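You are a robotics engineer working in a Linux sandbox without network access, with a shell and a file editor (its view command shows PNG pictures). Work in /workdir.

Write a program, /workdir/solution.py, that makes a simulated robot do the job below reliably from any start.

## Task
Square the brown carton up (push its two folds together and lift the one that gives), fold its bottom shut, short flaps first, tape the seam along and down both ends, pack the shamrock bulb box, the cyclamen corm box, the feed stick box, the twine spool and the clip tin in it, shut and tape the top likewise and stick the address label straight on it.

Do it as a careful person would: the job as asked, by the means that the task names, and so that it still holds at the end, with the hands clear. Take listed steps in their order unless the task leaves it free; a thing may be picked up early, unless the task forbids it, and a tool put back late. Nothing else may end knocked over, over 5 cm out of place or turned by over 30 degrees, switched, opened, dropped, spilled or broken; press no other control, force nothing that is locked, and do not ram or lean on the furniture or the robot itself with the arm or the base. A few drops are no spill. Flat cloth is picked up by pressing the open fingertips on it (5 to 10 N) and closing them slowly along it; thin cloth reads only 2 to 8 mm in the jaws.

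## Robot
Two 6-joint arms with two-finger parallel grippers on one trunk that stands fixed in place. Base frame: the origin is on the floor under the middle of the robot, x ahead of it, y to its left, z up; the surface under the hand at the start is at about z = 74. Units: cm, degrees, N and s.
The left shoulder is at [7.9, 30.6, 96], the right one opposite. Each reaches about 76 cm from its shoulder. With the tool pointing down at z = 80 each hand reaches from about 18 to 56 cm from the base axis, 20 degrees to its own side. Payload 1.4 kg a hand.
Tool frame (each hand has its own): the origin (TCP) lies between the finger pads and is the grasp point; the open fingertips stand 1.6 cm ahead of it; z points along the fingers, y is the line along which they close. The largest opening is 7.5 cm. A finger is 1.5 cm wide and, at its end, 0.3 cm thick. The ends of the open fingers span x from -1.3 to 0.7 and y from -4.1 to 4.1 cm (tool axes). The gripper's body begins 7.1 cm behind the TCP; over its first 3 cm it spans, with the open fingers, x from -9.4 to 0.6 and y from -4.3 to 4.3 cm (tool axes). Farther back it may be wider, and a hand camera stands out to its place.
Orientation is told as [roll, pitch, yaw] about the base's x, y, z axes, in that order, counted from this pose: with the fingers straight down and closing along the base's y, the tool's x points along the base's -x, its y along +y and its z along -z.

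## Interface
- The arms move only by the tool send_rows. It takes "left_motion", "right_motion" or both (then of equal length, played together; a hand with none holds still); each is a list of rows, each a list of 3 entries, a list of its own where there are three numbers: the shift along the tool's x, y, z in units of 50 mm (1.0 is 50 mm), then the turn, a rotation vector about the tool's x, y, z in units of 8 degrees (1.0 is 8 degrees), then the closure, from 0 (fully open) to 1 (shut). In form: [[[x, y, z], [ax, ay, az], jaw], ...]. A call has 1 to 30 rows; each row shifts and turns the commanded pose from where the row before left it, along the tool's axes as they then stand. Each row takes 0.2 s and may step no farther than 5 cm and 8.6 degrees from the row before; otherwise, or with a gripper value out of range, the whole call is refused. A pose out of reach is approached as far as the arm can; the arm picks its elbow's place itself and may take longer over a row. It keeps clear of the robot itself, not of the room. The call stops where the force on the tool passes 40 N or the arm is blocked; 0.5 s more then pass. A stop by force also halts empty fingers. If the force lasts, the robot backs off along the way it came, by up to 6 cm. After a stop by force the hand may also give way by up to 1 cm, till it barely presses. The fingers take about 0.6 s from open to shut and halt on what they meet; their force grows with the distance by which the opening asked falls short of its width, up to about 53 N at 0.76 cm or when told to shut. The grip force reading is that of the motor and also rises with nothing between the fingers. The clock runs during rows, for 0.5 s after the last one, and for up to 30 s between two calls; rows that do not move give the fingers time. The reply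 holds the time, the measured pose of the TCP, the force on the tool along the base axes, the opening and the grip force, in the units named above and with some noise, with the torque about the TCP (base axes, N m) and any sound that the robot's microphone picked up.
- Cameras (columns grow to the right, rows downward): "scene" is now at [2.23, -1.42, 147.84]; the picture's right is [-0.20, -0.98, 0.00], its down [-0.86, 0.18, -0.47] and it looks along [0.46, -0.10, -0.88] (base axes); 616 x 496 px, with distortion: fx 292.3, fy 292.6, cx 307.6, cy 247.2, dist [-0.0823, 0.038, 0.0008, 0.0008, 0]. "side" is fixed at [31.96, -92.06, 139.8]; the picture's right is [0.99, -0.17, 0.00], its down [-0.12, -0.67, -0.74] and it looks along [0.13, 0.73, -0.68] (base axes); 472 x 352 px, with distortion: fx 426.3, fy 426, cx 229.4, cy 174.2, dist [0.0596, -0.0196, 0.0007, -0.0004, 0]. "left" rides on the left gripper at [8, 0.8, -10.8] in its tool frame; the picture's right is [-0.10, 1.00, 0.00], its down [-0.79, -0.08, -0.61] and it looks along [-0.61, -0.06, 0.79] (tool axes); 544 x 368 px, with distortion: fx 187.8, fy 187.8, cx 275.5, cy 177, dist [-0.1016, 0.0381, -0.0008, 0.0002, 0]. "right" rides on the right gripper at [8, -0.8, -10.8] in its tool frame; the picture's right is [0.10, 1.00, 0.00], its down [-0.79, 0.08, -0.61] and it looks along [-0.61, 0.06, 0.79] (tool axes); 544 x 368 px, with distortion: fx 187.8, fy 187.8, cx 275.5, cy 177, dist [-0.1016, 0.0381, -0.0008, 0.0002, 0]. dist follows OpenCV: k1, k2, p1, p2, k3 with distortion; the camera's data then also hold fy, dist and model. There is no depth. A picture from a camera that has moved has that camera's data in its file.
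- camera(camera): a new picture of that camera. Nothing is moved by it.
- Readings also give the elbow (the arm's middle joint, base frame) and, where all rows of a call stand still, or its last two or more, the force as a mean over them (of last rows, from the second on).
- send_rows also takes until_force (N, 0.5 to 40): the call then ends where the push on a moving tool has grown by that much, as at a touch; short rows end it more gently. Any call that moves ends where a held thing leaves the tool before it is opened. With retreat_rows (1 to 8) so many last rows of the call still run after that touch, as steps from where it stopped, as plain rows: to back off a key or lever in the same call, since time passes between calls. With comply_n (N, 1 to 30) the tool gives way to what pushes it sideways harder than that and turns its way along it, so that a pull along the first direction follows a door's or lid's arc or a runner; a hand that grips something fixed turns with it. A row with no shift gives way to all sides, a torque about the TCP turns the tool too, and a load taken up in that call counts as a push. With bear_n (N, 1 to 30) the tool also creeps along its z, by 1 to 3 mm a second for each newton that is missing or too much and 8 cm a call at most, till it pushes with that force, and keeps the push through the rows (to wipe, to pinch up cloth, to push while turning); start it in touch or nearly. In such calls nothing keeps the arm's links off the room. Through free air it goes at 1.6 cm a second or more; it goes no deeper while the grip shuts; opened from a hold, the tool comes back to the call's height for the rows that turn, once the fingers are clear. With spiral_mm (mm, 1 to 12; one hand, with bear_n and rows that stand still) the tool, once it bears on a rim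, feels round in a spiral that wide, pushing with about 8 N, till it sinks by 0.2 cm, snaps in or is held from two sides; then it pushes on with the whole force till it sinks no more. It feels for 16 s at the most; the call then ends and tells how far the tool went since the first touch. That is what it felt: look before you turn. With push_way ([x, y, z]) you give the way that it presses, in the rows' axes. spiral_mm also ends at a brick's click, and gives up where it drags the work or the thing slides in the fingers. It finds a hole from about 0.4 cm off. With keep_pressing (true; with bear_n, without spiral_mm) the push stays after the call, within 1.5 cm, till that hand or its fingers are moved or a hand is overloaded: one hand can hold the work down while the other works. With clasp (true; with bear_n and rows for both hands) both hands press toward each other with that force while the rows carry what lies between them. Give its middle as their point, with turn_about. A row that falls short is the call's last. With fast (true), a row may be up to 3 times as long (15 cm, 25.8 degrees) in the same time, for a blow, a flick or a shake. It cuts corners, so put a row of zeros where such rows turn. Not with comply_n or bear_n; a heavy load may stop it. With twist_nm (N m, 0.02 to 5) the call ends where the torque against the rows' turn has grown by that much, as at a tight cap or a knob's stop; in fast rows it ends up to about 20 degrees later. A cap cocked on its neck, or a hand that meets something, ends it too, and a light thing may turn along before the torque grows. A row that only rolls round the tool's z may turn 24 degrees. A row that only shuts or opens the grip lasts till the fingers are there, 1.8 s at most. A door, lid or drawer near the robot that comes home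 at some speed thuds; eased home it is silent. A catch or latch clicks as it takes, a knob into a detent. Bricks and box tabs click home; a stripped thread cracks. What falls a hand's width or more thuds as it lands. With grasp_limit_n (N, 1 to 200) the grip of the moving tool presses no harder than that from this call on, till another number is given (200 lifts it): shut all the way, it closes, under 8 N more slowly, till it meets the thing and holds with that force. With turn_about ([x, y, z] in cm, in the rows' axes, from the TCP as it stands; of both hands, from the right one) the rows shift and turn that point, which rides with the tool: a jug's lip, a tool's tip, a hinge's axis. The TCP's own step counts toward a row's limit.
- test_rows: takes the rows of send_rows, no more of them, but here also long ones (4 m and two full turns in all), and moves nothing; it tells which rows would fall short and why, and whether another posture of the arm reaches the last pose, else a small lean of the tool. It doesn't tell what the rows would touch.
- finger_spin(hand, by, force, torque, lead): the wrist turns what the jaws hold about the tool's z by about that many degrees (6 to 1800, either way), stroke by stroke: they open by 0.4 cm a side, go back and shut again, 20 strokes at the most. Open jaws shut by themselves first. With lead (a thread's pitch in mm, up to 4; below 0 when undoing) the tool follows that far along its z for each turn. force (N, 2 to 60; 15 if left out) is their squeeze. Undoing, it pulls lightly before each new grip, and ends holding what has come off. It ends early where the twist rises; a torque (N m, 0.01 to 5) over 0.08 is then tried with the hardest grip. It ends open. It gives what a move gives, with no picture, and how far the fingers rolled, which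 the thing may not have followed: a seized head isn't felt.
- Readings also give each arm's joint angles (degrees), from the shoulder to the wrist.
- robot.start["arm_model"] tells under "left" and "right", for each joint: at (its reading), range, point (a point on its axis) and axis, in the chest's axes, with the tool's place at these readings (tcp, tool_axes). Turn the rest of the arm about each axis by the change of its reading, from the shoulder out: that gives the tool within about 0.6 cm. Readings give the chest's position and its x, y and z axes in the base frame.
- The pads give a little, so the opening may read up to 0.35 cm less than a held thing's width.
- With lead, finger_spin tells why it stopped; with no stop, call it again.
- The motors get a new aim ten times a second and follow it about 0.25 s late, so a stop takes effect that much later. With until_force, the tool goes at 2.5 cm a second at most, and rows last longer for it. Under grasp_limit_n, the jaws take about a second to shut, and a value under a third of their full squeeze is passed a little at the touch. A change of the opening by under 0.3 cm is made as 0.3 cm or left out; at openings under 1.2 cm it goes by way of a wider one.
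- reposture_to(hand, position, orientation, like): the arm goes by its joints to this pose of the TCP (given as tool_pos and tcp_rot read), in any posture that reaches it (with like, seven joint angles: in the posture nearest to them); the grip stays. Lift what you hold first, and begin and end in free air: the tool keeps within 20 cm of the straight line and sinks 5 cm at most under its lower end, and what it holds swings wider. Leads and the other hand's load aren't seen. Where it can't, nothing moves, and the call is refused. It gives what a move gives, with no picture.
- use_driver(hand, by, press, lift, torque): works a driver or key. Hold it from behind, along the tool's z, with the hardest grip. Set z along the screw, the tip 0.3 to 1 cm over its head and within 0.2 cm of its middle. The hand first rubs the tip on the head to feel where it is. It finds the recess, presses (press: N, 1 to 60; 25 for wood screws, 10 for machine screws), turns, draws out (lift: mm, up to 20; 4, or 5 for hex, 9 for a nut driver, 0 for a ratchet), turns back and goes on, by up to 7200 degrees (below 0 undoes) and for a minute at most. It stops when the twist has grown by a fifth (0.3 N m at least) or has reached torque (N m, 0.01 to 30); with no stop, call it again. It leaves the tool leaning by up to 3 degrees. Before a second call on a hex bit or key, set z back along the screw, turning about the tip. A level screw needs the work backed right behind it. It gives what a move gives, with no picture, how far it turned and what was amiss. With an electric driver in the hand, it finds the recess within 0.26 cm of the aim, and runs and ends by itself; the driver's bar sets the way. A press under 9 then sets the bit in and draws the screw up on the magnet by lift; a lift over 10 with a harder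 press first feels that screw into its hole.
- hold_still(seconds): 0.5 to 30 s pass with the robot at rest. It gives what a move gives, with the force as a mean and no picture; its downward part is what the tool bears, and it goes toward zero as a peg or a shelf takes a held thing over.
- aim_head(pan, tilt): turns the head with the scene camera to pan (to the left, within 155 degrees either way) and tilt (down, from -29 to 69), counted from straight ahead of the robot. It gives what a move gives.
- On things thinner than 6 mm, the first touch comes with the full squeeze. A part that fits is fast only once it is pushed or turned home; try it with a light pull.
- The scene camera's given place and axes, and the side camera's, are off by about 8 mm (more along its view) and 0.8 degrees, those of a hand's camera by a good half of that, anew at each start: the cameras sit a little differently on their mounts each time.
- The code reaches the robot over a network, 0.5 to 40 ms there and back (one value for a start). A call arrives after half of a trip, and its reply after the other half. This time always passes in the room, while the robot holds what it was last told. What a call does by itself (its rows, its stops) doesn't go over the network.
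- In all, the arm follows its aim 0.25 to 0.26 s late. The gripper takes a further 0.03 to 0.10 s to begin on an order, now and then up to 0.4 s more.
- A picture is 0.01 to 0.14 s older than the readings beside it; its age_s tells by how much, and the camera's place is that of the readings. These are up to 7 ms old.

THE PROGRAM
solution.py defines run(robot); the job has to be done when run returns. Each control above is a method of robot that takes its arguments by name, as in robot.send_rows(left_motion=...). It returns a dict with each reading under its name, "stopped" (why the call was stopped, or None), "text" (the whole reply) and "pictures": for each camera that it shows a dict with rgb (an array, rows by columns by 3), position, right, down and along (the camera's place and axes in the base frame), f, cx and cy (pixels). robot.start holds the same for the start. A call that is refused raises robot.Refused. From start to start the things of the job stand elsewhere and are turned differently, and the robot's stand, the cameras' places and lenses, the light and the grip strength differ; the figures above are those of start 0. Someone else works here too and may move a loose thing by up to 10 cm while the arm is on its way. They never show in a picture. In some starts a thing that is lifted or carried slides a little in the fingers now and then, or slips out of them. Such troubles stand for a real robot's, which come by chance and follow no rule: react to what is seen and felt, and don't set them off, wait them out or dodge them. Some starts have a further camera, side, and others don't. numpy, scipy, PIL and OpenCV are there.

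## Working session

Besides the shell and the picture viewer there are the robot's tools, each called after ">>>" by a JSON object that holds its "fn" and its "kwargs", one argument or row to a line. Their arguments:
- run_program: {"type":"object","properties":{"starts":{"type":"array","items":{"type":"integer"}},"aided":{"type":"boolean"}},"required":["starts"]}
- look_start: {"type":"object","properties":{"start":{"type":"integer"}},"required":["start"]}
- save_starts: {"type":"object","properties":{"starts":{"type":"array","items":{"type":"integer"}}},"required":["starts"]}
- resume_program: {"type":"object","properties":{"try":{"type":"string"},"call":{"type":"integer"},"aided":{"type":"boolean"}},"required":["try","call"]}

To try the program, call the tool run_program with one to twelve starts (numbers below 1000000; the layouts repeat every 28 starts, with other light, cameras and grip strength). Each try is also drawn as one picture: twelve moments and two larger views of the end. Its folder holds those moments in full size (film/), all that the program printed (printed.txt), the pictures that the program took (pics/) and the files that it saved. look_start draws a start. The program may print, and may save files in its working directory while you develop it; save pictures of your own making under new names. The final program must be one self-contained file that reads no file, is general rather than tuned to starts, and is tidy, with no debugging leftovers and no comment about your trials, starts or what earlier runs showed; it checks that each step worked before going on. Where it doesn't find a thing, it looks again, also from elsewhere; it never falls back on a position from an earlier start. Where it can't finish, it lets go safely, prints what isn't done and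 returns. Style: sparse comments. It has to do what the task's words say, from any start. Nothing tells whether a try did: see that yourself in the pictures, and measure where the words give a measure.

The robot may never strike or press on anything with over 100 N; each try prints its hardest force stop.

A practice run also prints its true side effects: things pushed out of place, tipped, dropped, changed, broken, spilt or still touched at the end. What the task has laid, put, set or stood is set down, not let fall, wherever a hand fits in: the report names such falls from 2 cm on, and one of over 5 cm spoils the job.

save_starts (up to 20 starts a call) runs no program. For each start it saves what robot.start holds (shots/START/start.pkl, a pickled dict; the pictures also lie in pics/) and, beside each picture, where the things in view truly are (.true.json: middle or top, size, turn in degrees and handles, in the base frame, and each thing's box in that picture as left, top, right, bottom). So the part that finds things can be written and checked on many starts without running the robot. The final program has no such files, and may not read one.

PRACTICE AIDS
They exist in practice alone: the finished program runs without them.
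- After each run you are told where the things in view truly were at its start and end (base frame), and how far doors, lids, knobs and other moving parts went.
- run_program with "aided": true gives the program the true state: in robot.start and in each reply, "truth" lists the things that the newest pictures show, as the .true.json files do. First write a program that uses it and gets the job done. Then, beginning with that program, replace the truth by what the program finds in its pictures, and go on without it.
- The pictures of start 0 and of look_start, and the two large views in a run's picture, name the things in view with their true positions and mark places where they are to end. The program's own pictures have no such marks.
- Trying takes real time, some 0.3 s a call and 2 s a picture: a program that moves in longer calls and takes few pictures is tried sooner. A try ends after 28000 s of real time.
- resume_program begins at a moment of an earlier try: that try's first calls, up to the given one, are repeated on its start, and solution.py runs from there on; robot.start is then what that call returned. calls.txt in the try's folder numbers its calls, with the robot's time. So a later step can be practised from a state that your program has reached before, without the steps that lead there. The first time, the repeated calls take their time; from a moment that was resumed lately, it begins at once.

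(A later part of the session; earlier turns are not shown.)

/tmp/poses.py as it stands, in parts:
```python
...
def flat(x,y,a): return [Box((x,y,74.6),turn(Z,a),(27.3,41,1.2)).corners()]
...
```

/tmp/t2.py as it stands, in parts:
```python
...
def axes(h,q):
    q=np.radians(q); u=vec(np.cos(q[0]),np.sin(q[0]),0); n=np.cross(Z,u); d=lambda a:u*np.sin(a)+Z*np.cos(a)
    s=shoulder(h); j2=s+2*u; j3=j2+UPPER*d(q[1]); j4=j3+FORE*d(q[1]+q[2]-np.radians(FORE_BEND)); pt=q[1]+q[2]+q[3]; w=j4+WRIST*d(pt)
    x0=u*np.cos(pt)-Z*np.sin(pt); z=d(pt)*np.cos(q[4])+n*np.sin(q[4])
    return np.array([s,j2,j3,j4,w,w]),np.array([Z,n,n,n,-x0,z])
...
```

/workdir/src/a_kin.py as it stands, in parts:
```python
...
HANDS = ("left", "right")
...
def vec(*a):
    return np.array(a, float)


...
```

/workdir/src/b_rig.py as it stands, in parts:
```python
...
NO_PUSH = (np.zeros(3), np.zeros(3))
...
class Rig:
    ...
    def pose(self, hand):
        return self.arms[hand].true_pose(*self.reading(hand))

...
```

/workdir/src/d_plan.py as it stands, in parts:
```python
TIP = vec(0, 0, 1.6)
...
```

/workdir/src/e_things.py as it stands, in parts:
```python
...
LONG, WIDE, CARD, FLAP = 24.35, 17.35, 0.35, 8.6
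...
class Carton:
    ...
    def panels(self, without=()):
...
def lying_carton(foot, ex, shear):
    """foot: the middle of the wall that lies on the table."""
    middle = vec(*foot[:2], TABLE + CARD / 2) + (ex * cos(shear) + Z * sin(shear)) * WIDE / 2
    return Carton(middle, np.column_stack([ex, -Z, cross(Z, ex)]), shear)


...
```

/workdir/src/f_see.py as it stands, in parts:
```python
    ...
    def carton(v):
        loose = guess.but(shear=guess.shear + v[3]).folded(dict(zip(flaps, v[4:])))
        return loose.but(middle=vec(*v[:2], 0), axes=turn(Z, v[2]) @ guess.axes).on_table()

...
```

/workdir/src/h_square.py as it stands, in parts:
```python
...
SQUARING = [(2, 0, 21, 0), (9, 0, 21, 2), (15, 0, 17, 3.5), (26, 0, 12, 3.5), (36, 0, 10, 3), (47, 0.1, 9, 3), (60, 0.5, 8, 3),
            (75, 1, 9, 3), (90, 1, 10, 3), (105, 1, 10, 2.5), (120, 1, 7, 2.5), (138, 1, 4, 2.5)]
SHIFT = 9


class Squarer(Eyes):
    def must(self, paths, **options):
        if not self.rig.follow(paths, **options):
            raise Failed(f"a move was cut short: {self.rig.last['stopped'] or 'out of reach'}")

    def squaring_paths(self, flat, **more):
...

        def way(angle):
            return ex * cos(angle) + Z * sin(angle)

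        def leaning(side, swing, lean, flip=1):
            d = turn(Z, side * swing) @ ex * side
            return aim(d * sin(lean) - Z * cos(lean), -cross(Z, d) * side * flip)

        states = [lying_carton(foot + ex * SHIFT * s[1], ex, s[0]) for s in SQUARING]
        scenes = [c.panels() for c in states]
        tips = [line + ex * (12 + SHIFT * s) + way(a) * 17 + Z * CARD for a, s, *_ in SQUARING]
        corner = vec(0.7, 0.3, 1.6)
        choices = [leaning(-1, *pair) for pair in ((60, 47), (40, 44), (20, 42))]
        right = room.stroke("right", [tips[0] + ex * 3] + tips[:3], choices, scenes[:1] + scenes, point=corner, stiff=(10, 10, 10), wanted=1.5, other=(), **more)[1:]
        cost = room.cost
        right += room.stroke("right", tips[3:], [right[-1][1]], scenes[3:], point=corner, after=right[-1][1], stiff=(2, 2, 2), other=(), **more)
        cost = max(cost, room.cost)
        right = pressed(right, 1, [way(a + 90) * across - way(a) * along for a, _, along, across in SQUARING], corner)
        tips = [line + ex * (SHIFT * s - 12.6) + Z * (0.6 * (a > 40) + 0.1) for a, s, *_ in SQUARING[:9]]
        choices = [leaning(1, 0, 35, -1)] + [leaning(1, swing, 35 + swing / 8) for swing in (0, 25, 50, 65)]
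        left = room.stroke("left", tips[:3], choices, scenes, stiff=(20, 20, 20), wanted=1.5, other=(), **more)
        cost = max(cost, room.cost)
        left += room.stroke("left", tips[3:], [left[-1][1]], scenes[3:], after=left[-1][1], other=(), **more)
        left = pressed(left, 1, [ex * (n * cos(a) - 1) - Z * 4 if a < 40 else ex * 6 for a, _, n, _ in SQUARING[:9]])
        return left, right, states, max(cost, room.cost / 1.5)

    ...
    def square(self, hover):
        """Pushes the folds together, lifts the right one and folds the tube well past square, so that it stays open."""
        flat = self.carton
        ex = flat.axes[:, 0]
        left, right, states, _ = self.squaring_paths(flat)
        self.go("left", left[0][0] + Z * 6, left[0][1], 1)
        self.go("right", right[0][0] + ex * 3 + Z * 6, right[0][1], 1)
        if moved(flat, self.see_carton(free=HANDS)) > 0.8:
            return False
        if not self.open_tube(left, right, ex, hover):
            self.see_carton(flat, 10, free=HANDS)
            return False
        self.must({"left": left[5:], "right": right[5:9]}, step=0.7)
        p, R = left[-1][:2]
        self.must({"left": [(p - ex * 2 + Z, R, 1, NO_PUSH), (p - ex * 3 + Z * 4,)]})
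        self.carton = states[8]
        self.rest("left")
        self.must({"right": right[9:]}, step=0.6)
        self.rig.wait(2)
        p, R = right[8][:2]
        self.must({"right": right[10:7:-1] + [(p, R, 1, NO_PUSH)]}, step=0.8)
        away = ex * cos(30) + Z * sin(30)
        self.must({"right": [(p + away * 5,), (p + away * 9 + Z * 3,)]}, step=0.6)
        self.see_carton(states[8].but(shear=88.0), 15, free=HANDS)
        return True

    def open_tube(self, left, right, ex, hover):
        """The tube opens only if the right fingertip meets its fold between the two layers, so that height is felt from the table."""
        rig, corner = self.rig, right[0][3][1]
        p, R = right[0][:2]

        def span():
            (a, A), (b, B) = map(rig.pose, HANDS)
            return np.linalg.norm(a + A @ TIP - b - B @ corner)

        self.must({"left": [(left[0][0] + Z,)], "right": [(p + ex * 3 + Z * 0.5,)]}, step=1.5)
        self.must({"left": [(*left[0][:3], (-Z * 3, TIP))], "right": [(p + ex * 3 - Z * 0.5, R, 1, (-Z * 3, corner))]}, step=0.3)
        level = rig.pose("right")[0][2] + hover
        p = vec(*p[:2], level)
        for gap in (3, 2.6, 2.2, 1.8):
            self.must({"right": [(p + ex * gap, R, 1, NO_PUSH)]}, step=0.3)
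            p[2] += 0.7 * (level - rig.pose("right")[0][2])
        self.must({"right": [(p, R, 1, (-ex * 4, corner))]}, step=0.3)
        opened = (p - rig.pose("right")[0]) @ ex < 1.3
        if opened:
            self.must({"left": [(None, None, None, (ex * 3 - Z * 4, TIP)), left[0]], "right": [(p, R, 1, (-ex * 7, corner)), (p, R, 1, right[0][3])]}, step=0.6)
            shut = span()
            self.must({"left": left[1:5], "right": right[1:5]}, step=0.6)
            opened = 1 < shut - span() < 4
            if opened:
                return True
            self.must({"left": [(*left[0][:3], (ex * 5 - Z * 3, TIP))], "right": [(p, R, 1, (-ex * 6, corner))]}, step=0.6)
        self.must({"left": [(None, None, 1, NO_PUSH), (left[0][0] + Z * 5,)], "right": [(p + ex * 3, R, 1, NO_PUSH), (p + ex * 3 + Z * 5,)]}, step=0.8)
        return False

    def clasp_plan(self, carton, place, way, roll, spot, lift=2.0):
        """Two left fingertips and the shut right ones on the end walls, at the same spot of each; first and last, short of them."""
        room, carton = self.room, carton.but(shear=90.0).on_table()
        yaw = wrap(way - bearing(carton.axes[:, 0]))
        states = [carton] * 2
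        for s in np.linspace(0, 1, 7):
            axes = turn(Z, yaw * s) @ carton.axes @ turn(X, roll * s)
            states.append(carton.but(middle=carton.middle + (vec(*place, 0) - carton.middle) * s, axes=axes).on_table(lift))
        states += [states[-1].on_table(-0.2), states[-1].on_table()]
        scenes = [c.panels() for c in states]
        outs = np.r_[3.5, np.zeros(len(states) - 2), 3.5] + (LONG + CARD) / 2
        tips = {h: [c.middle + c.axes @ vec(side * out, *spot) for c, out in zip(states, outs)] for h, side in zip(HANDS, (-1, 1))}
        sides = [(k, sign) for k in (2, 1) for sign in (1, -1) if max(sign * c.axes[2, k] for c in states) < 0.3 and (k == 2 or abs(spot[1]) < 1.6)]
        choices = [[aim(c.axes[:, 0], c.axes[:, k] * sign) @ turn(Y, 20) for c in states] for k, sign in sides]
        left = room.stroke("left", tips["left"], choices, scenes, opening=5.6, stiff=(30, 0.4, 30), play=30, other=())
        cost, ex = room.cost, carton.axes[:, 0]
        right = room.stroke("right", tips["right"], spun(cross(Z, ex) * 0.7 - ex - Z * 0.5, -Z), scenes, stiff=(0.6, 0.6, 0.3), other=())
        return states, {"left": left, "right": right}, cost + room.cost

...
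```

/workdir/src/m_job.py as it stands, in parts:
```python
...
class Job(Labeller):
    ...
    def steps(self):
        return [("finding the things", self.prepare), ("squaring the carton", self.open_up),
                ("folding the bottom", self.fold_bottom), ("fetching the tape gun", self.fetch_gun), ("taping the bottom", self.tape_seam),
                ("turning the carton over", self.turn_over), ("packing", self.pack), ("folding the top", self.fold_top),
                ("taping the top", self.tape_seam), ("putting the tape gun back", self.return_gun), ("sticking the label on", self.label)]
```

```bash
cd /workdir && cat src/k_pack.py && cat exp/job.py && cat tools/mk.sh tools/lg.sh
```

```text
# Along the seam, across it, the end toward which the fingers lean, and their leans: three for boxes, two for round things.
SLOTS = [(6.5, -3.3, 1, (31, 35, 27)), (6.4, 2.3, 1, (31, 35, 27)), (-6.4, 2.3, -1, (31, 35, 27)), (-6.4, -3.4, -1, (34, 37)), (-0.7, -3.4, -1, (0, 5))]


def jaw_for(opening):
    return float(np.clip(1 - opening / 7.5, 0, 1))


def slots_for(item, free):
    return [slot for slot in (SLOTS[3:] if item.round else SLOTS[:3]) if slot in free]


class Packer(Taper):
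    def fit(self, hand, item):
        """A function that tells how well the hand fits at the item: positive where it reaches and is clear."""
        arm = self.rig.arms[hand]
        gaps = self.room.checker(hand, min(7.5, item.size[1] + 2.2), ("table", "item " + item.name), self.carton.panels(), ())
        overhead = self.room.boxes["feeder label"].distance(item.rim()).min()

        def merit(yaw, lean, bank=0.0):
            p, R = item.grip(yaw, lean, bank)
            spare = min(arm.reach(p + Z * up, R) for up in (0, 5)) - 8
            return spare if spare < 0 else min(spare / 5, 2.5, gaps(arm.joints(p, R))[1].min() - 0.4, 3 * overhead - 1)
        return merit

    def pick(self, hand, item, yaw, lean, bank=0.0):
        """Gives False where the item has gone elsewhere or stays behind."""
        rig, room, name = self.rig, self.room, item.name
        p, R = item.grip(yaw, lean, bank)
        skew = 0 if item.round else abs(wrap(yaw - item.yaw, 180))
        jaw = jaw_for(item.size[1] + 2.2 + skew / 10)
        self.go(hand, p + Z * 7, R, jaw, 2)
        self.seek(name, partial(self.see_item, name), item.middle, 12, rig.look(hand))
        seen = self.items[name]
        turned = 0 if item.round else wrap(seen.yaw - item.yaw, 180)
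        p, R = seen.grip(yaw + turned, lean, bank)
        if np.linalg.norm(rig.goal[hand][0] - p - Z * 7) > 2 or abs(turned) > 12:
            return False
        self.must({hand: [(p + Z * 4.5, R), (p,)]}, step=1.2)
        self.must({hand: [(p, R, 1)]}, grasp_limit_n=SOFT_GRIP)
        if not -0.8 < rig.opening(hand) - item.size[1] < 0.6 + skew / 12 + abs(bank) / 15:
            self.must({hand: [(p, R, jaw), (p + Z * 7,)]}, step=2)
            return False
        room.forget("item " + name)
        room.held[hand] = (seen.box().corners() - p) @ R
        self.must({hand: [(p + Z * 5,)]}, step=1.5)
        return True

    def release(self, hand, item):
        self.must({hand: [(None, None, jaw_for(self.rig.opening(hand) + 1.2))]})
        self.room.held[hand] = np.zeros((0, 3))
        self.note(item)

    def best_packing(self, item, slots):
        """Merit, slot, and the right hand's yaw and lean at the item."""
        merit = self.fit("right", item)
        options = [(merit(yaw, lean) - 0.3 * rank, slot, yaw, lean) for slot in slots for rank, lean in enumerate(slot[3]) for yaw in item.yaws()]
        return max(options, key=lambda option: option[0])

    def stow(self, item, slot, lean):
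        """Lowers the held item along the carton's middle, then shifts it to its place."""
        carton = self.carton
        ex, ey, _ = carton.frame()
        placed = item.at(carton.middle + ex * slot[0] + ey * slot[1], bearing(ex * slot[2]), TABLE + 2 * CARD)
        p, R = placed.grip(placed.yaw, lean)
        foot = R.T @ (placed.middle - p - Z * placed.size[2] / 2)
        p, R, _ = self.room.ease("right", p + R @ foot, R, foot, item.size[1] + 1, (2, 4, 6), wanted=1.0, skip=("table", "item"), extra=carton.panels(), other=())
        middle = p - ey * ((p - carton.middle) @ ey) * 0.8
        middle += ex * (np.clip((p - carton.middle) @ ex, -5, 5) - (p - carton.middle) @ ex)
        tips = [middle + Z * up for up in (21.5, 17, 12, 7)]
        poses = self.room.stroke("right", tips, [R], [carton.panels()] * 4, point=np.zeros(3), opening=item.size[1], wanted=1.5, other=())
        self.go("right", *poses[0], wanted=2)
        self.must({"right": poses[1:] + [(p + Z * 4.5, R)]}, step=1.5)
        self.must({"right": [(p - Z * 0.3,), ()]}, step=0.7)
        self.release("right", placed)
        self.must({"right": [(p + Z * 4.5,)] + poses[::-1]}, step=2)

    def best_take(self, item):
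        """Merit, hand, yaw, lean and bank."""
        best = (-np.inf,)
        twists = [(0, 0)] if item.round else list(product((0, 10, -10, 20, -20), (0, 12, -12)))
        for hand in HANDS:
            merit = self.fit(hand, item)
            for lean, (skew, bank), yaw in product((0, 15, 30, 40, 50), twists, item.yaws()):
                loss = abs(skew) / 16 + abs(bank) / 12 + lean / 100 + 0.3 * (hand == "right")
                if 2.5 - loss > best[0]:
                    best = max(best, (merit(yaw + skew, lean, bank) - loss, hand, yaw + skew, lean, bank))
        return best

    def neighbours(self, item):
        return [box for key, box in self.room.boxes.items() if key not in ("table", "item " + item.name)] + self.carton.panels()

    def relay(self, item, zones, slots):
        """Sets the item outside the zones and, if it can be, where the right hand packs it from."""
        _, hand, yaw, lean, bank = self.best_take(item)
        others = self.neighbours(item)
        spots = [vec(x, y, TABLE + 2) for x in np.arange(self.table[0] + 4, 66, 2.5) for y in np.arange(self.table[1] - 4, -18, -2.5)]
        spots = [s for s in spots if min(box.distance(s) for box in others + zones) > 4.2]
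        best = (-np.inf,)
        for rank, spot in enumerate(sorted(spots, key=lambda s: np.linalg.norm(s - shoulder("right")))):
            for to in range(-180, 180, 20):
                there = item.at(spot, to)
                rim = there.rim()
                gap = min(box.distance(rim).min() for box in others + zones)
                if gap < 2.1 or self.room.boxes["table"].distance(rim * (1, 1, 0) + Z * (TABLE - 4)).max() > -0.5:
                    continue
                merit = min(self.fit(hand, there)(to, lean, bank), 1.5, gap / 2.5) - rank / 60
                if merit + 1 > best[0] and merit > -1:
                    merit += np.clip(self.best_packing(there, slots[:1])[0], 0, 1)
                    best = max(best, (merit, there), key=lambda option: option[0])
            if best[0] > 2.4 - rank / 60:
                break
        if len(best) < 2:
            raise Failed(f"no place was found to set the {item.name}")
        self.rest(HANDS[hand == "left"])
        if self.pick(hand, item, yaw, lean, bank):
            p, R = best[1].grip(best[1].yaw, lean, bank)
            self.go(hand, p + Z * 5, R, wanted=2)
            self.must({hand: [(p - Z * 0.3,), ()]}, step=0.8)
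            self.release(hand, best[1])
            self.must({hand: [(p + Z * 7,)]}, step=2)
        self.rest("right")

    def drag(self, item):
        """Draws an item that cannot be gripped to a better place, under a fingertip. Gives False if there is no way."""
        others = self.neighbours(item)
        now = np.array([box.distance(item.rim()).min() for box in others])
        for far, way in product((5, 8, 12, 16), sorted(range(-180, 180, 20), key=lambda a: -abs(a))):
            there = item.at(item.middle + heading(way) * far, item.yaw)
            swept = np.vstack([item.rim() + heading(way) * s for s in np.arange(1, far + 0.5)])
            if self.room.boxes["table"].distance(swept * (1, 1, 0) + Z * (TABLE - 4)).max() > -1.5:
                continue
            if any(box.distance(swept).min() < min(gap, 1.5) for box, gap in zip(others, now)) or self.best_take(there)[0] < 1:
                continue
            for hand in HANDS:
                tips = [at.middle + Z * item.size[2] / 2 - heading(way) * 0.5 for at in (item, there)]
                out = heading(bearing(item.middle - shoulder(hand)))
                choices = [R for lean in (35, 55) for R in spun(out * sin(lean) - Z * cos(lean), -Z, (0, 90, -90))]
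                start, end = self.room.stroke(hand, tips, choices, [self.carton.panels()] * 2, stiff=(0.6, 0.6, 0.3), wanted=1.5, skip=("item " + item.name,), other=())
                if self.room.cost < 3:
                    self.rest(HANDS[hand == "left"])
                    self.go(hand, start[0] + Z * 4, start[1], 1, 1.5)
                    push = (heading(way) * 2 - Z * 5, TIP)
                    self.must({hand: [start, (*start, 1, (-Z * 5, TIP)), (*start, 1, push), end, (*end, 1, NO_PUSH), (end[0] + Z * 4,)]}, step=0.7)
                    self.note(there)
                    self.rest(hand)
                    self.seek(item.name, partial(self.see_item, item.name), there.middle, far + 3)
                    return True
        return False

    def shift_one(self, names, zones, free):
        """Moves the easiest of these items; where none can be had, one that lies next to them."""
        takes = sorted(((min(self.best_take(self.items[name])[0], 1) - self.items[name].middle[0] / 500, name) for name in names), reverse=True)
        merit, name = takes[0]
        if merit < 0.2:
            if any(self.drag(self.items[name]) for _, name in takes):
                return
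            beside = [i for i in self.items.values() if i.name not in self.packed and np.linalg.norm(i.middle - self.items[name].middle) < 16]
            zones = zones + [Box(self.items[name].middle, np.eye(3), (16, 16, 16))]
            name = max(beside, key=lambda i: self.best_take(i)[0]).name
        item = self.items[name]
        self.relay(item, zones, slots_for(item, free))

    def clear(self, zones):
        for _ in range(12):
            blocking = [name for name, item in self.items.items() if min(zone.distance(item.rim()).min() for zone in zones) < 1.7]
            if not blocking:
                return
            self.shift_one(blocking, zones, SLOTS)
        raise Failed("the work place could not be cleared")

    def pack(self):
        for _ in range(24):
            free = [slot for slot in SLOTS if slot not in self.packed.values()]
            waiting = [name for name in ITEMS if name not in self.packed]
            if not waiting:
                self.room.forget("item")
                return
            options = [(self.best_packing(item, slots_for(item, free)), item) for item in map(self.items.get, waiting)]
            (merit, slot, yaw, lean), item = max(options, key=lambda option: option[0][0])
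            if merit < 0.3:
                self.shift_one(waiting, [], free)
                continue
            self.rest("left")
            if self.pick("right", item, yaw, lean):
                self.stow(item, slot, lean)
                self.packed[item.name] = slot
                self.see_carton(free=HANDS)
        raise Failed("not packed: " + ", ".join(waiting))

import sys as _sys
_KINDS={c.__name__:c for c in (Box,Carton,Item,Arm)}
def _plain(o):
    if type(o).__name__ in _KINDS: return {'__kind':type(o).__name__,**{k:_plain(v) for k,v in vars(o).items()}}
    if isinstance(o,dict): return {k:_plain(v) for k,v in o.items()}
    if type(o) in (list,tuple): return type(o)(_plain(v) for v in o)
    return o
def _live(o):
    if isinstance(o,dict) and '__kind' in o:
        x=object.__new__(_KINDS[o['__kind']]); x.__dict__.update({k:_live(v) for k,v in o.items() if k!='__kind'}); return x
    if isinstance(o,dict): return {k:_live(v) for k,v in o.items()}
    if type(o) in (list,tuple): return type(o)(_live(v) for v in o)
    return o
def save_job(job,step):
    d=dict(step=step,job={k:v for k,v in vars(job).items() if k not in('rig','room')},rig={k:v for k,v in vars(job.rig).items() if k not in('robot','last')},room={k:v for k,v in vars(job.room).items() if k!='rig'})
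    _pk.dump(_plain(d),open(f'state{Proxy.me.n}.pkl','wb'))
def load_job(job):
    import os,shutil,glob
    px=Proxy.me
    have=[int(os.path.basename(f)[5:-4]) for f in glob.glob(px.source+'/state*.pkl')]
    for k in have:
        if k<px.upto: shutil.copy(f'{px.source}/state{k}.pkl','.')
    have=[k for k in have if k<=px.upto]
    if not have: return 0
    n=max(have); d=_live(_pk.load(open(f'{px.source}/state{n}.pkl','rb')))
    for rec in px.old[1:n+1]:
        _pk.dump(rec,px.out)
        if rec[0]!='camera': job.rig.last=px.unpack(rec[2])
    px.n=n; px.newest=px.unpack(px.old[n][2])
    if n==px.upto: print("======== live from",n)
    vars(job).update(d['job']); vars(job.rig).update(d['rig']); vars(job.room).update(d['room'])
    return d['step']
def _where():
    f=_sys._getframe(2); names=[]
    while f and len(names)<3:
        n=f.f_code.co_name
        if n not in('follow','must','move','travel','<dictcomp>','<listcomp>','<genexpr>','run','roll','_w') and not n.startswith('_'): names.append(n)
        f=f.f_back
    return '<'.join(names[:2])
def _spy(cls,name,after):
    old=getattr(cls,name)
    def _w(self,*a,**k):
        r=old(self,*a,**k); after(self,r,*a,**k); return r
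    setattr(cls,name,_w)
def _played(rig,r,tracks,options):
    t=f"#{Proxy.me.n} {rig.last['clock']:.0f}s {_where()}"
    for h in tracks:
        p,R=rig.pose(h)
        t+=f" | {h[0]} p{p.round(1)} e{(p-tracks[h][-1][0]).round(1)} a{np.linalg.norm(rotvec(R@tracks[h][-1][1].T)):.0f} F{rig.force(h).round(0)} o{rig.opening(h)}"
    print(t)
_spy(Rig,'play',_played)
def _carton(job,r,*a,**k):
    print(f"#{Proxy.me.n} SEE {_where()} carton {r.middle.round(1)} way {bearing(r.axes[:,0]):.1f} shear {r.shear:.0f}")
    if any('carton' in t['name'] for t in Proxy.me.newest.get('truth',[])): true_carton(r)
_spy(Eyes,'see_carton',_carton)
def _tt(name):
    t=T(name); return '' if not t else f" TRUE {t.get('centre',t.get('top'))} y{t.get('yaw')} t{t.get('tilt')}"
def _item(job,r,name,cam,*a):
    i=job.items.get(name); print(f"#{Proxy.me.n} SEE {name} by {cam.name}: "+(f"{i.middle.round(1)} y{i.yaw:.0f}" if r else 'NOT FOUND')+_tt(name))
_spy(Eyes,'see_item',_item)
_spy(Eyes,'see_gun',lambda job,r,cam,*a: print(f"#{Proxy.me.n} SEE gun by {cam.name}: {job.gun.round(1) if r else 'NOT FOUND'}"+_tt('tape gun')))
_spy(Eyes,'see_feeder',lambda job,r,cam,*a: print(f"#{Proxy.me.n} SEE feeder by {cam.name}: {job.feeder.round(1) if r else 'NOT FOUND'}"+_tt('address label')))
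_get=Proxy.__getattr__
def _loud(self,name):
    call=_get(self,name)
    def _c(**k):
        r=call(**k)
        if name!='camera':
            e=extra(r)
            if e or r.get('stopped'): print(f"     >> #{self.n}",r.get('stopped') or '',e[:300])
        return r
    return _c
Proxy.__getattr__=_loud
UPTO=99
def run(robot):
    job=Job(robot); first=load_job(job) if robot.source else 0
    for i,(name,step) in enumerate(job.steps()):
        if i<first: continue
        save_job(job,i)
        if i>=UPTO: break
        print(f"=== STEP {i} {name} at call {Proxy.me.n} clock {job.rig.last['clock']:.0f} cpu {_time.process_time():.0f}")
        step()
    print(f"=== DONE at call {Proxy.me.n} clock {job.rig.last['clock']:.0f}")
#!/bin/bash
# usage: mk.sh experiment.py [run_dir call]  -> solution.py = src/* + dbg + experiment (+ replay)
cd /workdir
cat src/*.py tools/devcal.py tools/dbg.py $1 > solution.py
SRC=None; N=0
if [ -n "$2" ]; then SRC="'$(ls -d /workdir/runs/$2*)'"; N=$3; fi
cat >> solution.py <<X

_run = run
def run(robot):
    try: _run(Proxy(robot, $SRC, $N))
    except Exception: print(_tb.format_exc())
X
python3 -m py_compile solution.py
#!/bin/bash
# lg.sh [run suffix] : compact log of the last run (live part)
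cd /workdir; d=$(ls -d runs/*${1} | tail -1); echo $d
awk '/======== live/{n=NR} {a[NR]=$0} END{for(i=n+1;i<=NR;i++)print a[i]}' $d/log.txt | sed -E 's/\[ +/[/g; s/ +/ /g; s/\.( |\])/\1/g; s/-0( |\])/0\1/g; s/, /,/g; s/ \([0-9]+ parts,res [0-9.]+\)//' | grep -v "^ *[~^]* *$" | cut -c1-${W:-200}
```

```bash
cd /workdir && tools/lg.sh | grep -v " go<" | head -50
```

```text
runs/066_start4
=== STEP 1 squaring the carton at call 47 clock 105 cpu 0
#50 SEE clip tin by left: [39.3 13.5 75.5] y0 TRUE [39.6,13.8,75.5] y-174.0 t0
#51 116s pick<relay | l p[39.4 13.7 76.3] e[0.1 0.2 0.2] a0 F[-3 0 2] o7.51
#52 119s pick<relay | l p[39.3 13.6 76.1] e[0 0.2 0 ] a0 F[1 0 0] o5.25
#53 120s pick<relay | l p[39.1 13.7 80.6] e[-0.3 0.2 -0.5] a0 F[-1 0 -2] o5.25
#55 128s relay<shift_one | l p[33.6 18.4 76.1] e[0.1 0 0.3] a0 F[1 -1 3] o5.25
#56 129s release<relay | l p[33.6 18.4 76 ] e[0.1 0.1 0.2] a0 F[1 0 1] o6.47
#57 131s relay<shift_one | l p[33.2 18.7 82.8] e[-0.2 0.3 -0.3] a0 F[-1 1 -1] o6.47
#60 SEE square<open_up carton [49.6 -15.6 74.5] way -89.9 shear 2
 carton [49.5 -15 74.8] moved[-0.1 0.6 0.3] turned[0 -1 0] shear 2 flaps [[0,0,0,0],[0,0,0,0]]
#61 144s open_tube<square | l p[45.7 7.8 76.4] e[0 0.1 0.1] a0 F[-1 0 3] o0.0 | r p[45.6 -39 76.5] e[0 -0.2 0.2] a1 F[-1 0 2] o0.0
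#62 146s open_tube<square | l p[45.2 8.1 75.2] e[-0.5 0.4 -0.1] a1 F[-2 2 6] o0.0 | r p[45.1 -38.9 75.1] e[-0.5 -0.1 -0.2] a2 F[-2 -1 4] o0.0
#63 147s open_tube<square | r p[45.4 -38.8 75.4] e[-0.2 0 -0.2] a1 F[0 0 0] o0.0
#64 148s open_tube<square | r p[45.4 -38.5 75.5] e[-0.2 0 -0.3] a0 F[3 -2 -3] o0.0
#65 149s open_tube<square | r p[45.4 -38.1 75.5] e[-0.2 0 -0.3] a0 F[0 -2 0] o0.0
#66 150s open_tube<square | r p[45.5 -37.6 75.6] e[-0.1 0 -0.2] a0 F[0 0 0] o0.0
#67 153s open_tube<square | r p[45.5 -35.7 75.8] e[-0.1 0.1 0 ] a1 F[0 -5 1] o0.0
#68 157s open_tube<square | l p[45.6 7.3 75.5] e[-0.1 -0.4 0.2] a1 F[2 17 3] o0.0 | r p[45.1 -34.9 75.7] e[-0.5 0.9 0 ] a2 F[1 -19 0] o0.0
#69 161s open_tube<square | l p[45.8 7.9 75.3] e[0.1 0.2 0 ] a0 F[0 7 5] o0.0 | r p[45.4 -32 85.3] e[-0.2 0.6 0.1] a2 F[1 -10 2] o0.0
#70 165s open_tube<square | l p[45.9 8 75.3] e[0.2 0.3 0 ] a1 F[0 6 3] o0.0 | r p[45.6 -35.3 76.1] e[0 0.5 0.3] a1 F[0 -4 1] o0.0
#71 168s open_tube<square | l p[45.6 7.8 80 ] e[-0.1 0.1 -0.3] a0 F[-2 1 -3] o0.0 | r p[45.5 -38.8 80.5] e[-0.1 0 -0.3] a1 F[0 0 -2] o0.0
#72 SEE square<open_up carton [49.6 -14.2 74.2] way -90.8 shear 0
 carton [49.1 -13.7 74.9] moved[-0.5 0.5 0.7] turned[0 -1 0] shear 3 flaps [[0,0,0,0],[0,0,0,0]]
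#75 SEE square<open_up carton [49.5 -14.3 74.2] way -90.7 shear 0
 carton [49.1 -13.7 74.9] moved[-0.5 0.5 0.7] turned[0 -1 -1] shear 3 flaps [[0,0,0,0],[0,0,0,0]]
#76 172s open_tube<square | l p[46.2 8.8 76.6] e[0.2 0 0.3] a0 F[0 0 1] o0.0 | r p[45.3 -37.9 76.7] e[-0.1 -0.1 0.3] a0 F[-2 1 2] o0.0
#77 175s open_tube<square | l p[45.5 9 75.1] e[-0.5 0.2 -0.2] a1 F[-3 3 8] o0.0 | r p[44.9 -38 75.1] e[-0.5 -0.2 -0.3] a2 F[-3 0 4] o0.0
#78 176s open_tube<square | r p[45.2 -38 75.4] e[-0.2 -0.2 -0.2] a1 F[-1 1 0] o0.0
#79 177s open_tube<square | r p[45.1 -37.4 75.5] e[-0.3 0 -0.3] a1 F[1 -1 -1] o0.0
#80 178s open_tube<square | r p[45.2 -37 75.7] e[-0.2 -0.1 -0.2] a0 F[0 0 -1] o0.0
#81 179s open_tube<square | r p[45.3 -36.6 75.7] e[-0.1 0 -0.2] a0 F[1 0 -1] o0.0
#82 182s open_tube<square | r p[45.1 -34.5 75.9] e[-0.3 0.3 0 ] a1 F[-2 -2 2] o0.0
#83 186s open_tube<square | l p[45.8 8.4 75.4] e[-0.2 -0.4 0.1] a1 F[1 19 3] o0.0 | r p[45.1 -33.8 76.1] e[-0.4 1 0.3] a3 F[0 -20 1] o0.0
#84 190s open_tube<square | l p[45.8 8.2 75.2] e[-0.3 -0.5 -0.1] a2 F[0 6 5] o0.0 | r p[42.9 -28.3 84.3] e[-2.6 3.2 -0.9] a9 F[-1 -4 -2] o0.0
#85 194s open_tube<square | l p[45.8 8.3 75.3] e[-0.3 -0.5 0 ] a1 F[0 2 2] o0.0 | r p[44.4 -32.6 76.2] e[-1.1 2.2 0.4] a6 F[1 0 2] o0.0
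#86 197s open_tube<square | l p[46 8.7 79.9] e[-0.1 -0.1 -0.4] a1 F[-1 0 0] o0.0 | r p[45.3 -37.5 80.6] e[-0.1 0.3 -0.2] a1 F[-1 0 -2] o0.0
#87 SEE square<open_up carton [49.2 -13.5 75.7] way -90.6 shear 10
 carton [49.1 -13.1 76.1] moved[-0.2 0.4 0.3] turned[0 -1 -1] shear 11 flaps [[0,0,0,0],[0,0,0,0]]
#90 SEE square<open_up carton [49.3 -13.6 75.7] way -90.7 shear 10
 carton [49.1 -13.1 76.1] moved[-0.2 0.5 0.3] turned[0 -1 0] shear 11 flaps [[0,0,0,0],[0,0,0,0]]
#91 201s open_tube<square | l p[45.7 9.3 76.4] e[0 0 0.1] a0 F[0 -1 2] o0.0 | r p[45.1 -37.2 76.6] e[0 0 0.3] a0 F[-1 0 2] o0.0
#92 203s open_tube<square | l p[45.2 9.6 75.2] e[-0.5 0.3 -0.1] a1 F[-5 1 5] o0.0 | r p[44.7 -37.2 75.1] e[-0.5 0 -0.3] a2 F[-3 -1 4] o0.0
#93 205s open_tube<square | r p[45 -37.3 75.3] e[-0.2 -0.1 -0.1] a0 F[-2 1 1] o0.0
#94 206s open_tube<square | r p[45 -36.9 75.4] e[-0.1 -0.1 -0.1] a0 F[1 0 0] o0.0
#95 207s open_tube<square | r p[45 -36.4 75.4] e[-0.2 0 -0.2] a1 F[2 -2 -2] o0.0
#96 208s open_tube<square | r p[45 -35.9 75.4] e[-0.2 0.1 -0.2] a1 F[0 0 -1] o0.0
#97 210s open_tube<square | r p[44.2 -32.7 75.5] e[-0.9 1.6 -0.1] a4 F[-1 0 -1] o0.0
#98 214s open_tube<square | l p[45.6 9.4 79.9] e[-0.1 0.1 -0.4] a1 F[1 0 -2] o0.0 | r p[45 -37.1 80.3] e[-0.1 0.1 -0.3] a1 F[2 -1 -1] o0.0
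#99 SEE square<open_up carton [49.1 -12.1 76.1] way -92.2 shear 12
```

```bash
cd /workdir && python3 - <<'E'
import re
s=open('src/h_square.py').read()
s=s.replace('''        states = [lying_carton(foot + ex * SHIFT * s[1], ex, s[0]) for s in SQUARING]
        scenes = [c.panels() for c in states]
        tips = [line + ex * (12 + SHIFT * s) + way(a) * 17 + Z * CARD for a, s, *_ in SQUARING]
''','''        steps = [(max(a, flat.shear), s * SHIFT * (flat.shear < 40), min(along, 24 - flat.shear / 2) if a < 40 else along, across) for a, s, along, across in SQUARING]
        states = [lying_carton(foot + ex * s, ex, a) for a, s, *_ in steps]
        scenes = [c.panels() for c in states]
        under = (Z + ex * 0.5) * (flat.shear > AJAR)
        tips = [line + ex * (12 + s) + way(a) * 17 + Z * CARD - under for a, s, *_ in steps]
''')
s=s.replace("for a, _, along, across in SQUARING], corner)","for a, _, along, across in steps], corner)")
s=s.replace("tips = [line + ex * (SHIFT * s - 12.6) + Z * (0.6 * (a > 40) + 0.1) for a, s, *_ in SQUARING[:9]]","tips = [line + ex * (s - 12.6) + Z * (0.6 * (a > 40) + 0.1) for a, s, *_ in steps[:9]]")
s=s.replace("else ex * 6 for a, _, n, _ in SQUARING[:9]])","else ex * 6 for a, _, n, _ in steps[:9]])")
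s=s.replace("SHIFT = 9\n","SHIFT, AJAR = 9, 6\n")
a=s.index("    def open_tube("); b=s.index("    def clasp_plan(")
s=s[:a]+'''    def open_tube(self, left, right, hover):
        """A flat tube opens only if the right fingertip meets its fold between the two layers, so that height is felt from the table."""
        rig, corner = self.rig, right[0][3][1]
        ex, ajar = self.carton.axes[:, 0], self.carton.shear > AJAR
        p, R = right[0][:2]

        def span():
            (a, A), (b, B) = map(rig.pose, HANDS)
            return np.linalg.norm(a + A @ TIP - b - B @ corner)

        self.must({"left": [(left[0][0] + Z,)], "right": [(p + ex * 3 + Z * 0.5,)]}, step=1.5)
        self.must({"left": [(*left[0][:3], (-Z * 3, TIP))], "right": [() if ajar else (p + ex * 3 - Z * 0.5, R, 1, (-Z * 3, corner))]}, step=0.3)
        if not ajar:
            level = rig.pose("right")[0][2] + hover
            p = vec(*p[:2], level)
            for gap in (3, 2.6, 2.2, 1.8):
                self.must({"right": [(p + ex * gap, R, 1, NO_PUSH)]}, step=0.3)
                p[2] += 0.7 * (level - rig.pose("right")[0][2])
        self.must({"right": [(p, R, 1, (-ex * 4, corner))]}, step=0.3)
        if (p - rig.pose("right")[0]) @ ex < 1.3:
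            self.must({"left": [(None, None, None, (ex * 3 - Z * 4, TIP)), left[0]], "right": [(p, R, 1, (-ex * 7, corner)), (p, R, 1, right[0][3])]}, step=0.6)
            shut = span()
            self.must({"left": left[1:5], "right": right[1:5]}, step=0.6)
            if (-1 if ajar else 0.3) < shut - span() < 3:
                return True
            self.must({"left": [(*left[0][:3], (ex * 3 - Z * 3, TIP))], "right": [(p, R, 1, (-ex * 5, corner))]}, step=0.6)
        self.must({"left": [(None, None, 1, NO_PUSH), (left[0][0] + Z * 5,)], "right": [(p + ex * 3, R, 1, NO_PUSH), (p + ex * 3 + Z * 5,)]}, step=0.8)
        return False

'''+s[b:]
s=s.replace("self.open_tube(left, right, ex, hover)","self.open_tube(left, right, hover)")
open('src/h_square.py','w').write(s)
E
grep -n "open_tube" tools/*.py | head; tools/mk.sh exp/job.py 058 47
```

```text
tools/dry_more.py:31:Dry.open_tube=_ot
```

>>> {"fn": "resume_program", "kwargs": {
  "try": "058_start4",
  "call": 47,
  "aided": true
}}

```text
start 4: the program ran to its end; ended at 271 s after 58 calls; force stops 0; side effects: none; picture: runs/067_start4/film.png
truly, at the start (base frame, cm): brown carton middle [49.5, -6.5, 74.2], turned -90.0 degrees; shamrock bulb box middle [50.2, 33.1, 76.0], turned 86.0 degrees; brown carton inside top [45.0, -6.5, 82.8], turned -90.0 degrees; cyclamen corm box middle [58.4, 27.0, 76.0], turned 121.0 degrees; feed stick box middle [41.2, 25.3, 75.2], turned 130.0 degrees; twine spool middle [69.4, 27.5, 75.9], turned 145.0 degrees; clip tin middle [39.6, 13.8, 75.5], turned -174.0 degrees; address label middle [59.0, 14.0, 81.5], turned -90.0 degrees; brown carton front bottom flap middle [40.1, -6.5, 74.2], turned to 0.0 degrees (shut 90.0, open 0.0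); brown carton left bottom flap middle [40.5, -3.0, 74.9], turned to 0.0 degrees (shut 90.0, open 0.0); brown carton back bottom flap middle [40.1, -23.5, 75.2], turned to 0.0 degrees (shut 90.0, open 0.0); brown carton left wall middle [49.5, -3.0, 74.9], turned to 2.0 degrees (shut 90.0, open 0.0); brown carton right bottom flap middle [40.5, -27.0, 74.5], turned to -0.0 degrees (shut 90.0, open 0.0); brown carton back wall middle [49.5, -23.5, 75.2], turned to 178.0 degrees (shut 90.0, open 0.0); spider plantlet middle [49.9, 73.3, 79.8], turned 90.0 degrees; brown carton right wall middle [49.5, -27.0, 74.5], turned to 2.0 degrees (shut 90.0, open 0.0)
truly, at the end (base frame, cm): brown carton middle [48.7, -2.8, 74.2], turned -103.0 degrees; shamrock bulb box middle [50.2, 33.1, 76.0], turned 86.0 degrees; brown carton inside top [44.3, -1.8, 82.8], turned -103.0 degrees; cyclamen corm box middle [58.4, 27.0, 76.0], turned 121.0 degrees; feed stick box middle [41.2, 25.3, 75.2], turned 130.0 degrees; twine spool middle [69.4, 27.5, 75.9], turned 145.0 degrees; clip tin middle [33.5, 18.5, 75.5], turned 6.0 degrees; address label middle [59.0, 14.0, 81.5], turned -90.0 degrees; red tape gun middle [50.4, -49.1, 76.9], turned 10.0 degrees; brown carton right bottom flap middle [35.6, -20.0, 78.0], turned to -0.0 degrees (shut 90.0, open 0.0); spider plantlet middle [49.9, 73.3, 79.8], turned 90.0 degrees; brown carton back bottom flap middle [36.2, -15.6, 82.0], turned to 1.4 degrees (shut 90.0, open 0.0); brown carton right wall middle [44.4, -22.0, 78.0], turned to 26.4 degrees (shut 90.0, open 0.0); brown carton back wall middle [45.3, -17.6, 82.1], turned to 153.6 degrees (shut 90.0, open 0.0)
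truly, parts that move: brown carton front bottom flap turns from 90 (shut) to 0 (open) degrees: 0 at the start, 0 to 0 on the way, 0 at the end; brown carton left bottom flap turns from 90 (shut) to 0 (open) degrees: 0 at the start, 0 to 0 on the way, 0 at the end; brown carton back bottom flap turns from 90 (shut) to 0 (open) degrees: 0 at the start, 0 to 2.2 on the way, 1.4 at the end; brown carton left wall turns from 90 (shut) to 0 (open) degrees: 2 at the start, 2 to 88.4 on the way, 26.4 at the end; brown carton right bottom flap turns from 90 (shut) to 0 (open) degrees: -0 at the start, -0 to -0 on the way, -0 at the end; brown carton back wall turns from 90 (shut) to 0 (open) degrees: 178 at the start, 91.6 to 178 on the way, 153.6 at the end; brown carton right wall turns from 90 (shut) to 0 (open) degrees: 2 at the start, 2 to 88.4 on the way, 26.4 at the end; brown carton left top flap turns from 90 (shut) to 0 (open) degrees: 0 at the start, 0 to 0 on the way, 0 at the end
```

```bash
cd /workdir && tools/lg.sh | grep -v " go<" | tail -n +9 | cut -c1-190 | head -60
```

```text
#57 131s relay<shift_one | l p[33.3 18.8 82.8] e[-0.2 0.4 -0.3] a0 F[0 0 -1] o6.47
#60 SEE square<open_up carton [49.6 -15.6 74.5] way -89.9 shear 2
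 carton [49.5 -15 74.8] moved[-0.1 0.6 0.3] turned[0 -1 0] shear 2 flaps [[0,0,0,0],[0,0,0,0]]
#61 144s open_tube<square | l p[45.7 7.9 76.4] e[0 0.1 0.1] a0 F[-2 0 2] o0.0 | r p[45.6 -38.9 76.4] e[0 -0.1 0.1] a0 F[-3 1 3] o0.0
#62 146s open_tube<square | l p[45.2 8 75.2] e[-0.5 0.3 -0.1] a1 F[-4 2 7] o0.0 | r p[45.1 -38.9 75 ] e[-0.5 0 -0.3] a2 F[-1 0 3] o0.0
#63 148s open_tube<square | r p[45.4 -38.8 75.4] e[-0.2 0 -0.1] a1 F[0 0 -1] o0.0
#64 148s open_tube<square | r p[45.5 -38.4 75.4] e[-0.1 0 -0.2] a1 F[2 -3 -2] o0.0
#65 149s open_tube<square | r p[45.5 -38.1 75.4] e[-0.1 -0.1 -0.3] a1 F[2 -1 -1] o0.0
#66 150s open_tube<square | r p[45.5 -37.6 75.6] e[-0.1 0 -0.3] a1 F[0 0 0] o0.0
#67 153s open_tube<square | r p[45.4 -35.6 75.7] e[-0.2 0.2 -0.1] a1 F[0 -5 0] o0.0
#68 157s open_tube<square | l p[45.5 7.4 75.4] e[-0.2 -0.3 0.1] a1 F[-1 19 5] o0.0 | r p[45 -34.8 75.7] e[-0.6 1 -0.1] a2 F[2 -21 -2] o0.0
#69 161s open_tube<square | l p[45.8 7.9 75.3] e[0.1 0.2 0 ] a0 F[0 7 3] o0.0 | r p[45.4 -32.1 85.2] e[-0.3 0.6 0 ] a2 F[-2 -7 2] o0.0
#70 166s square<open_up | l p[45.6 -0.4 75.4] e[0.1 0.7 -0.3] a2 F[1 6 1] o0.0 | r p[45.5 -27.6 92.2] e[-0.1 0.3 0 ] a1 F[2 -3 11] o0.0
#71 168s square<open_up | l p[45.6 1.9 79.5] e[0.1 0 -0.3] a0 F[0 -1 -3] o0.0
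#74 182s square<open_up | r p[43.7 -17.4 83.5] e[-1.9 -2.2 -3.1] a9 F[-5 -5 4] o0.0
#76 190s square<open_up | r p[45.4 -27.8 91.8] e[-0.2 0.1 -0.4] a1 F[0 -1 0] o0.0
#77 194s square<open_up | r p[45.6 -35.5 99.8] e[0 0.1 0.1] a0 F[-2 1 -1] o0.0
#78 SEE square<open_up carton [45.8 -16.1 82.8] way -101.8 shear 100
 carton [47.1 -9.7 78.8] moved[1.3 6.4 -3.9] turned[0 0 -1] shear 32 flaps [[0,0,2,0],[0,0,0,0]]
#82 SEE carry<open_up carton [39 -14.6 82.8] way -103.1 shear 100
 carton [47.1 -9.8 78.9] moved[8.1 4.9 -3.9] turned[0 0 0] shear 32 flaps [[0,0,0,0],[0,0,0,0]]
#89 SEE carry<open_up carton [45.8 -16.1 82.8] way -101.4 shear 100
 carton [47.1 -9.6 78.8] moved[1.3 6.4 -3.9] turned[0 0 -1] shear 32 flaps [[0,0,2,0],[0,0,0,0]]
#93 SEE carry<open_up carton [39 -14.6 82.8] way -103.2 shear 100
 carton [47.1 -9.8 78.9] moved[8.1 4.9 -3.9] turned[0 0 0] shear 32 flaps [[0,0,0,0],[0,0,0,0]]
#94 246s carry<open_up | l p[46.9 -2 85.7] e[0 0.1 0.3] a1 F[0 0 0] o5.63 | r p[40.9 -28.9 85.9] e[0.1 0 0 ] a0 F[2 -3 -1] o0.0
#95 248s carry<open_up | l p[44.7 -3.9 85.6] e[-2.2 -1.8 0.1] a5 F[1 0 0] o5.63 | r p[39.6 -26.6 86.5] e[-1.2 2.3 0.5] a7 F[0 -2 1] o0.0
#96 254s carry<open_up | l p[43 -4.2 92.9] e[-0.5 -1.4 1.6] a4 F[-2 0 0] o5.63 | r p[45.2 -27 92.3] e[-2 2.9 0.6] a9 F[-3 3 1] o0.0
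#97 255s carry<open_up | l p[43 -4.3 90.6] e[-0.5 -1.4 1.4] a4 F[-1 0 1] o5.63 | r p[45.3 -27.1 90.2] e[-1.9 2.8 0.7] a8 F[1 -1 1] o0.0
#98 256s carry<open_up | l p[43.4 -3.1 89.3] e[-0.1 -0.3 0.1] a1 F[2 -2 -2] o5.63 | r p[47 -29.8 89.5] e[-0.2 0.2 0 ] a1 F[2 -2 -1] o0.0
#99 258s carry<open_up | l p[43 0.5 89.2] e[0.1 -0.1 -0.3] a0 F[2 -1 -2] o5.63 | r p[47.7 -33.3 89.9] e[-0.1 0 0.2] a0 F[-1 1 -3] o0.0
Traceback (most recent call last):
 File "solution.py",line 2035,in run
 try: _run(Proxy(robot,'/workdir/runs/058_start4',47))
 File "solution.py",line 2030,in run
 step()
 File "solution.py",line 1755,in open_up
 self.carry(self.spot,FOLD_WAY,-90,(-2.5,-1.5))
 File "solution.py",line 1261,in carry
 self.see_carton(states[-1],free=HANDS)
 File "solution.py",line 1991,in _w
 r=old(self,*a,**k); after(self,r,*a,**k); return r
 File "solution.py",line 1078,in see_carton
 raise Failed("the carton does not stand as it should")
<run_path>.Failed: the carton does not stand as it should
```

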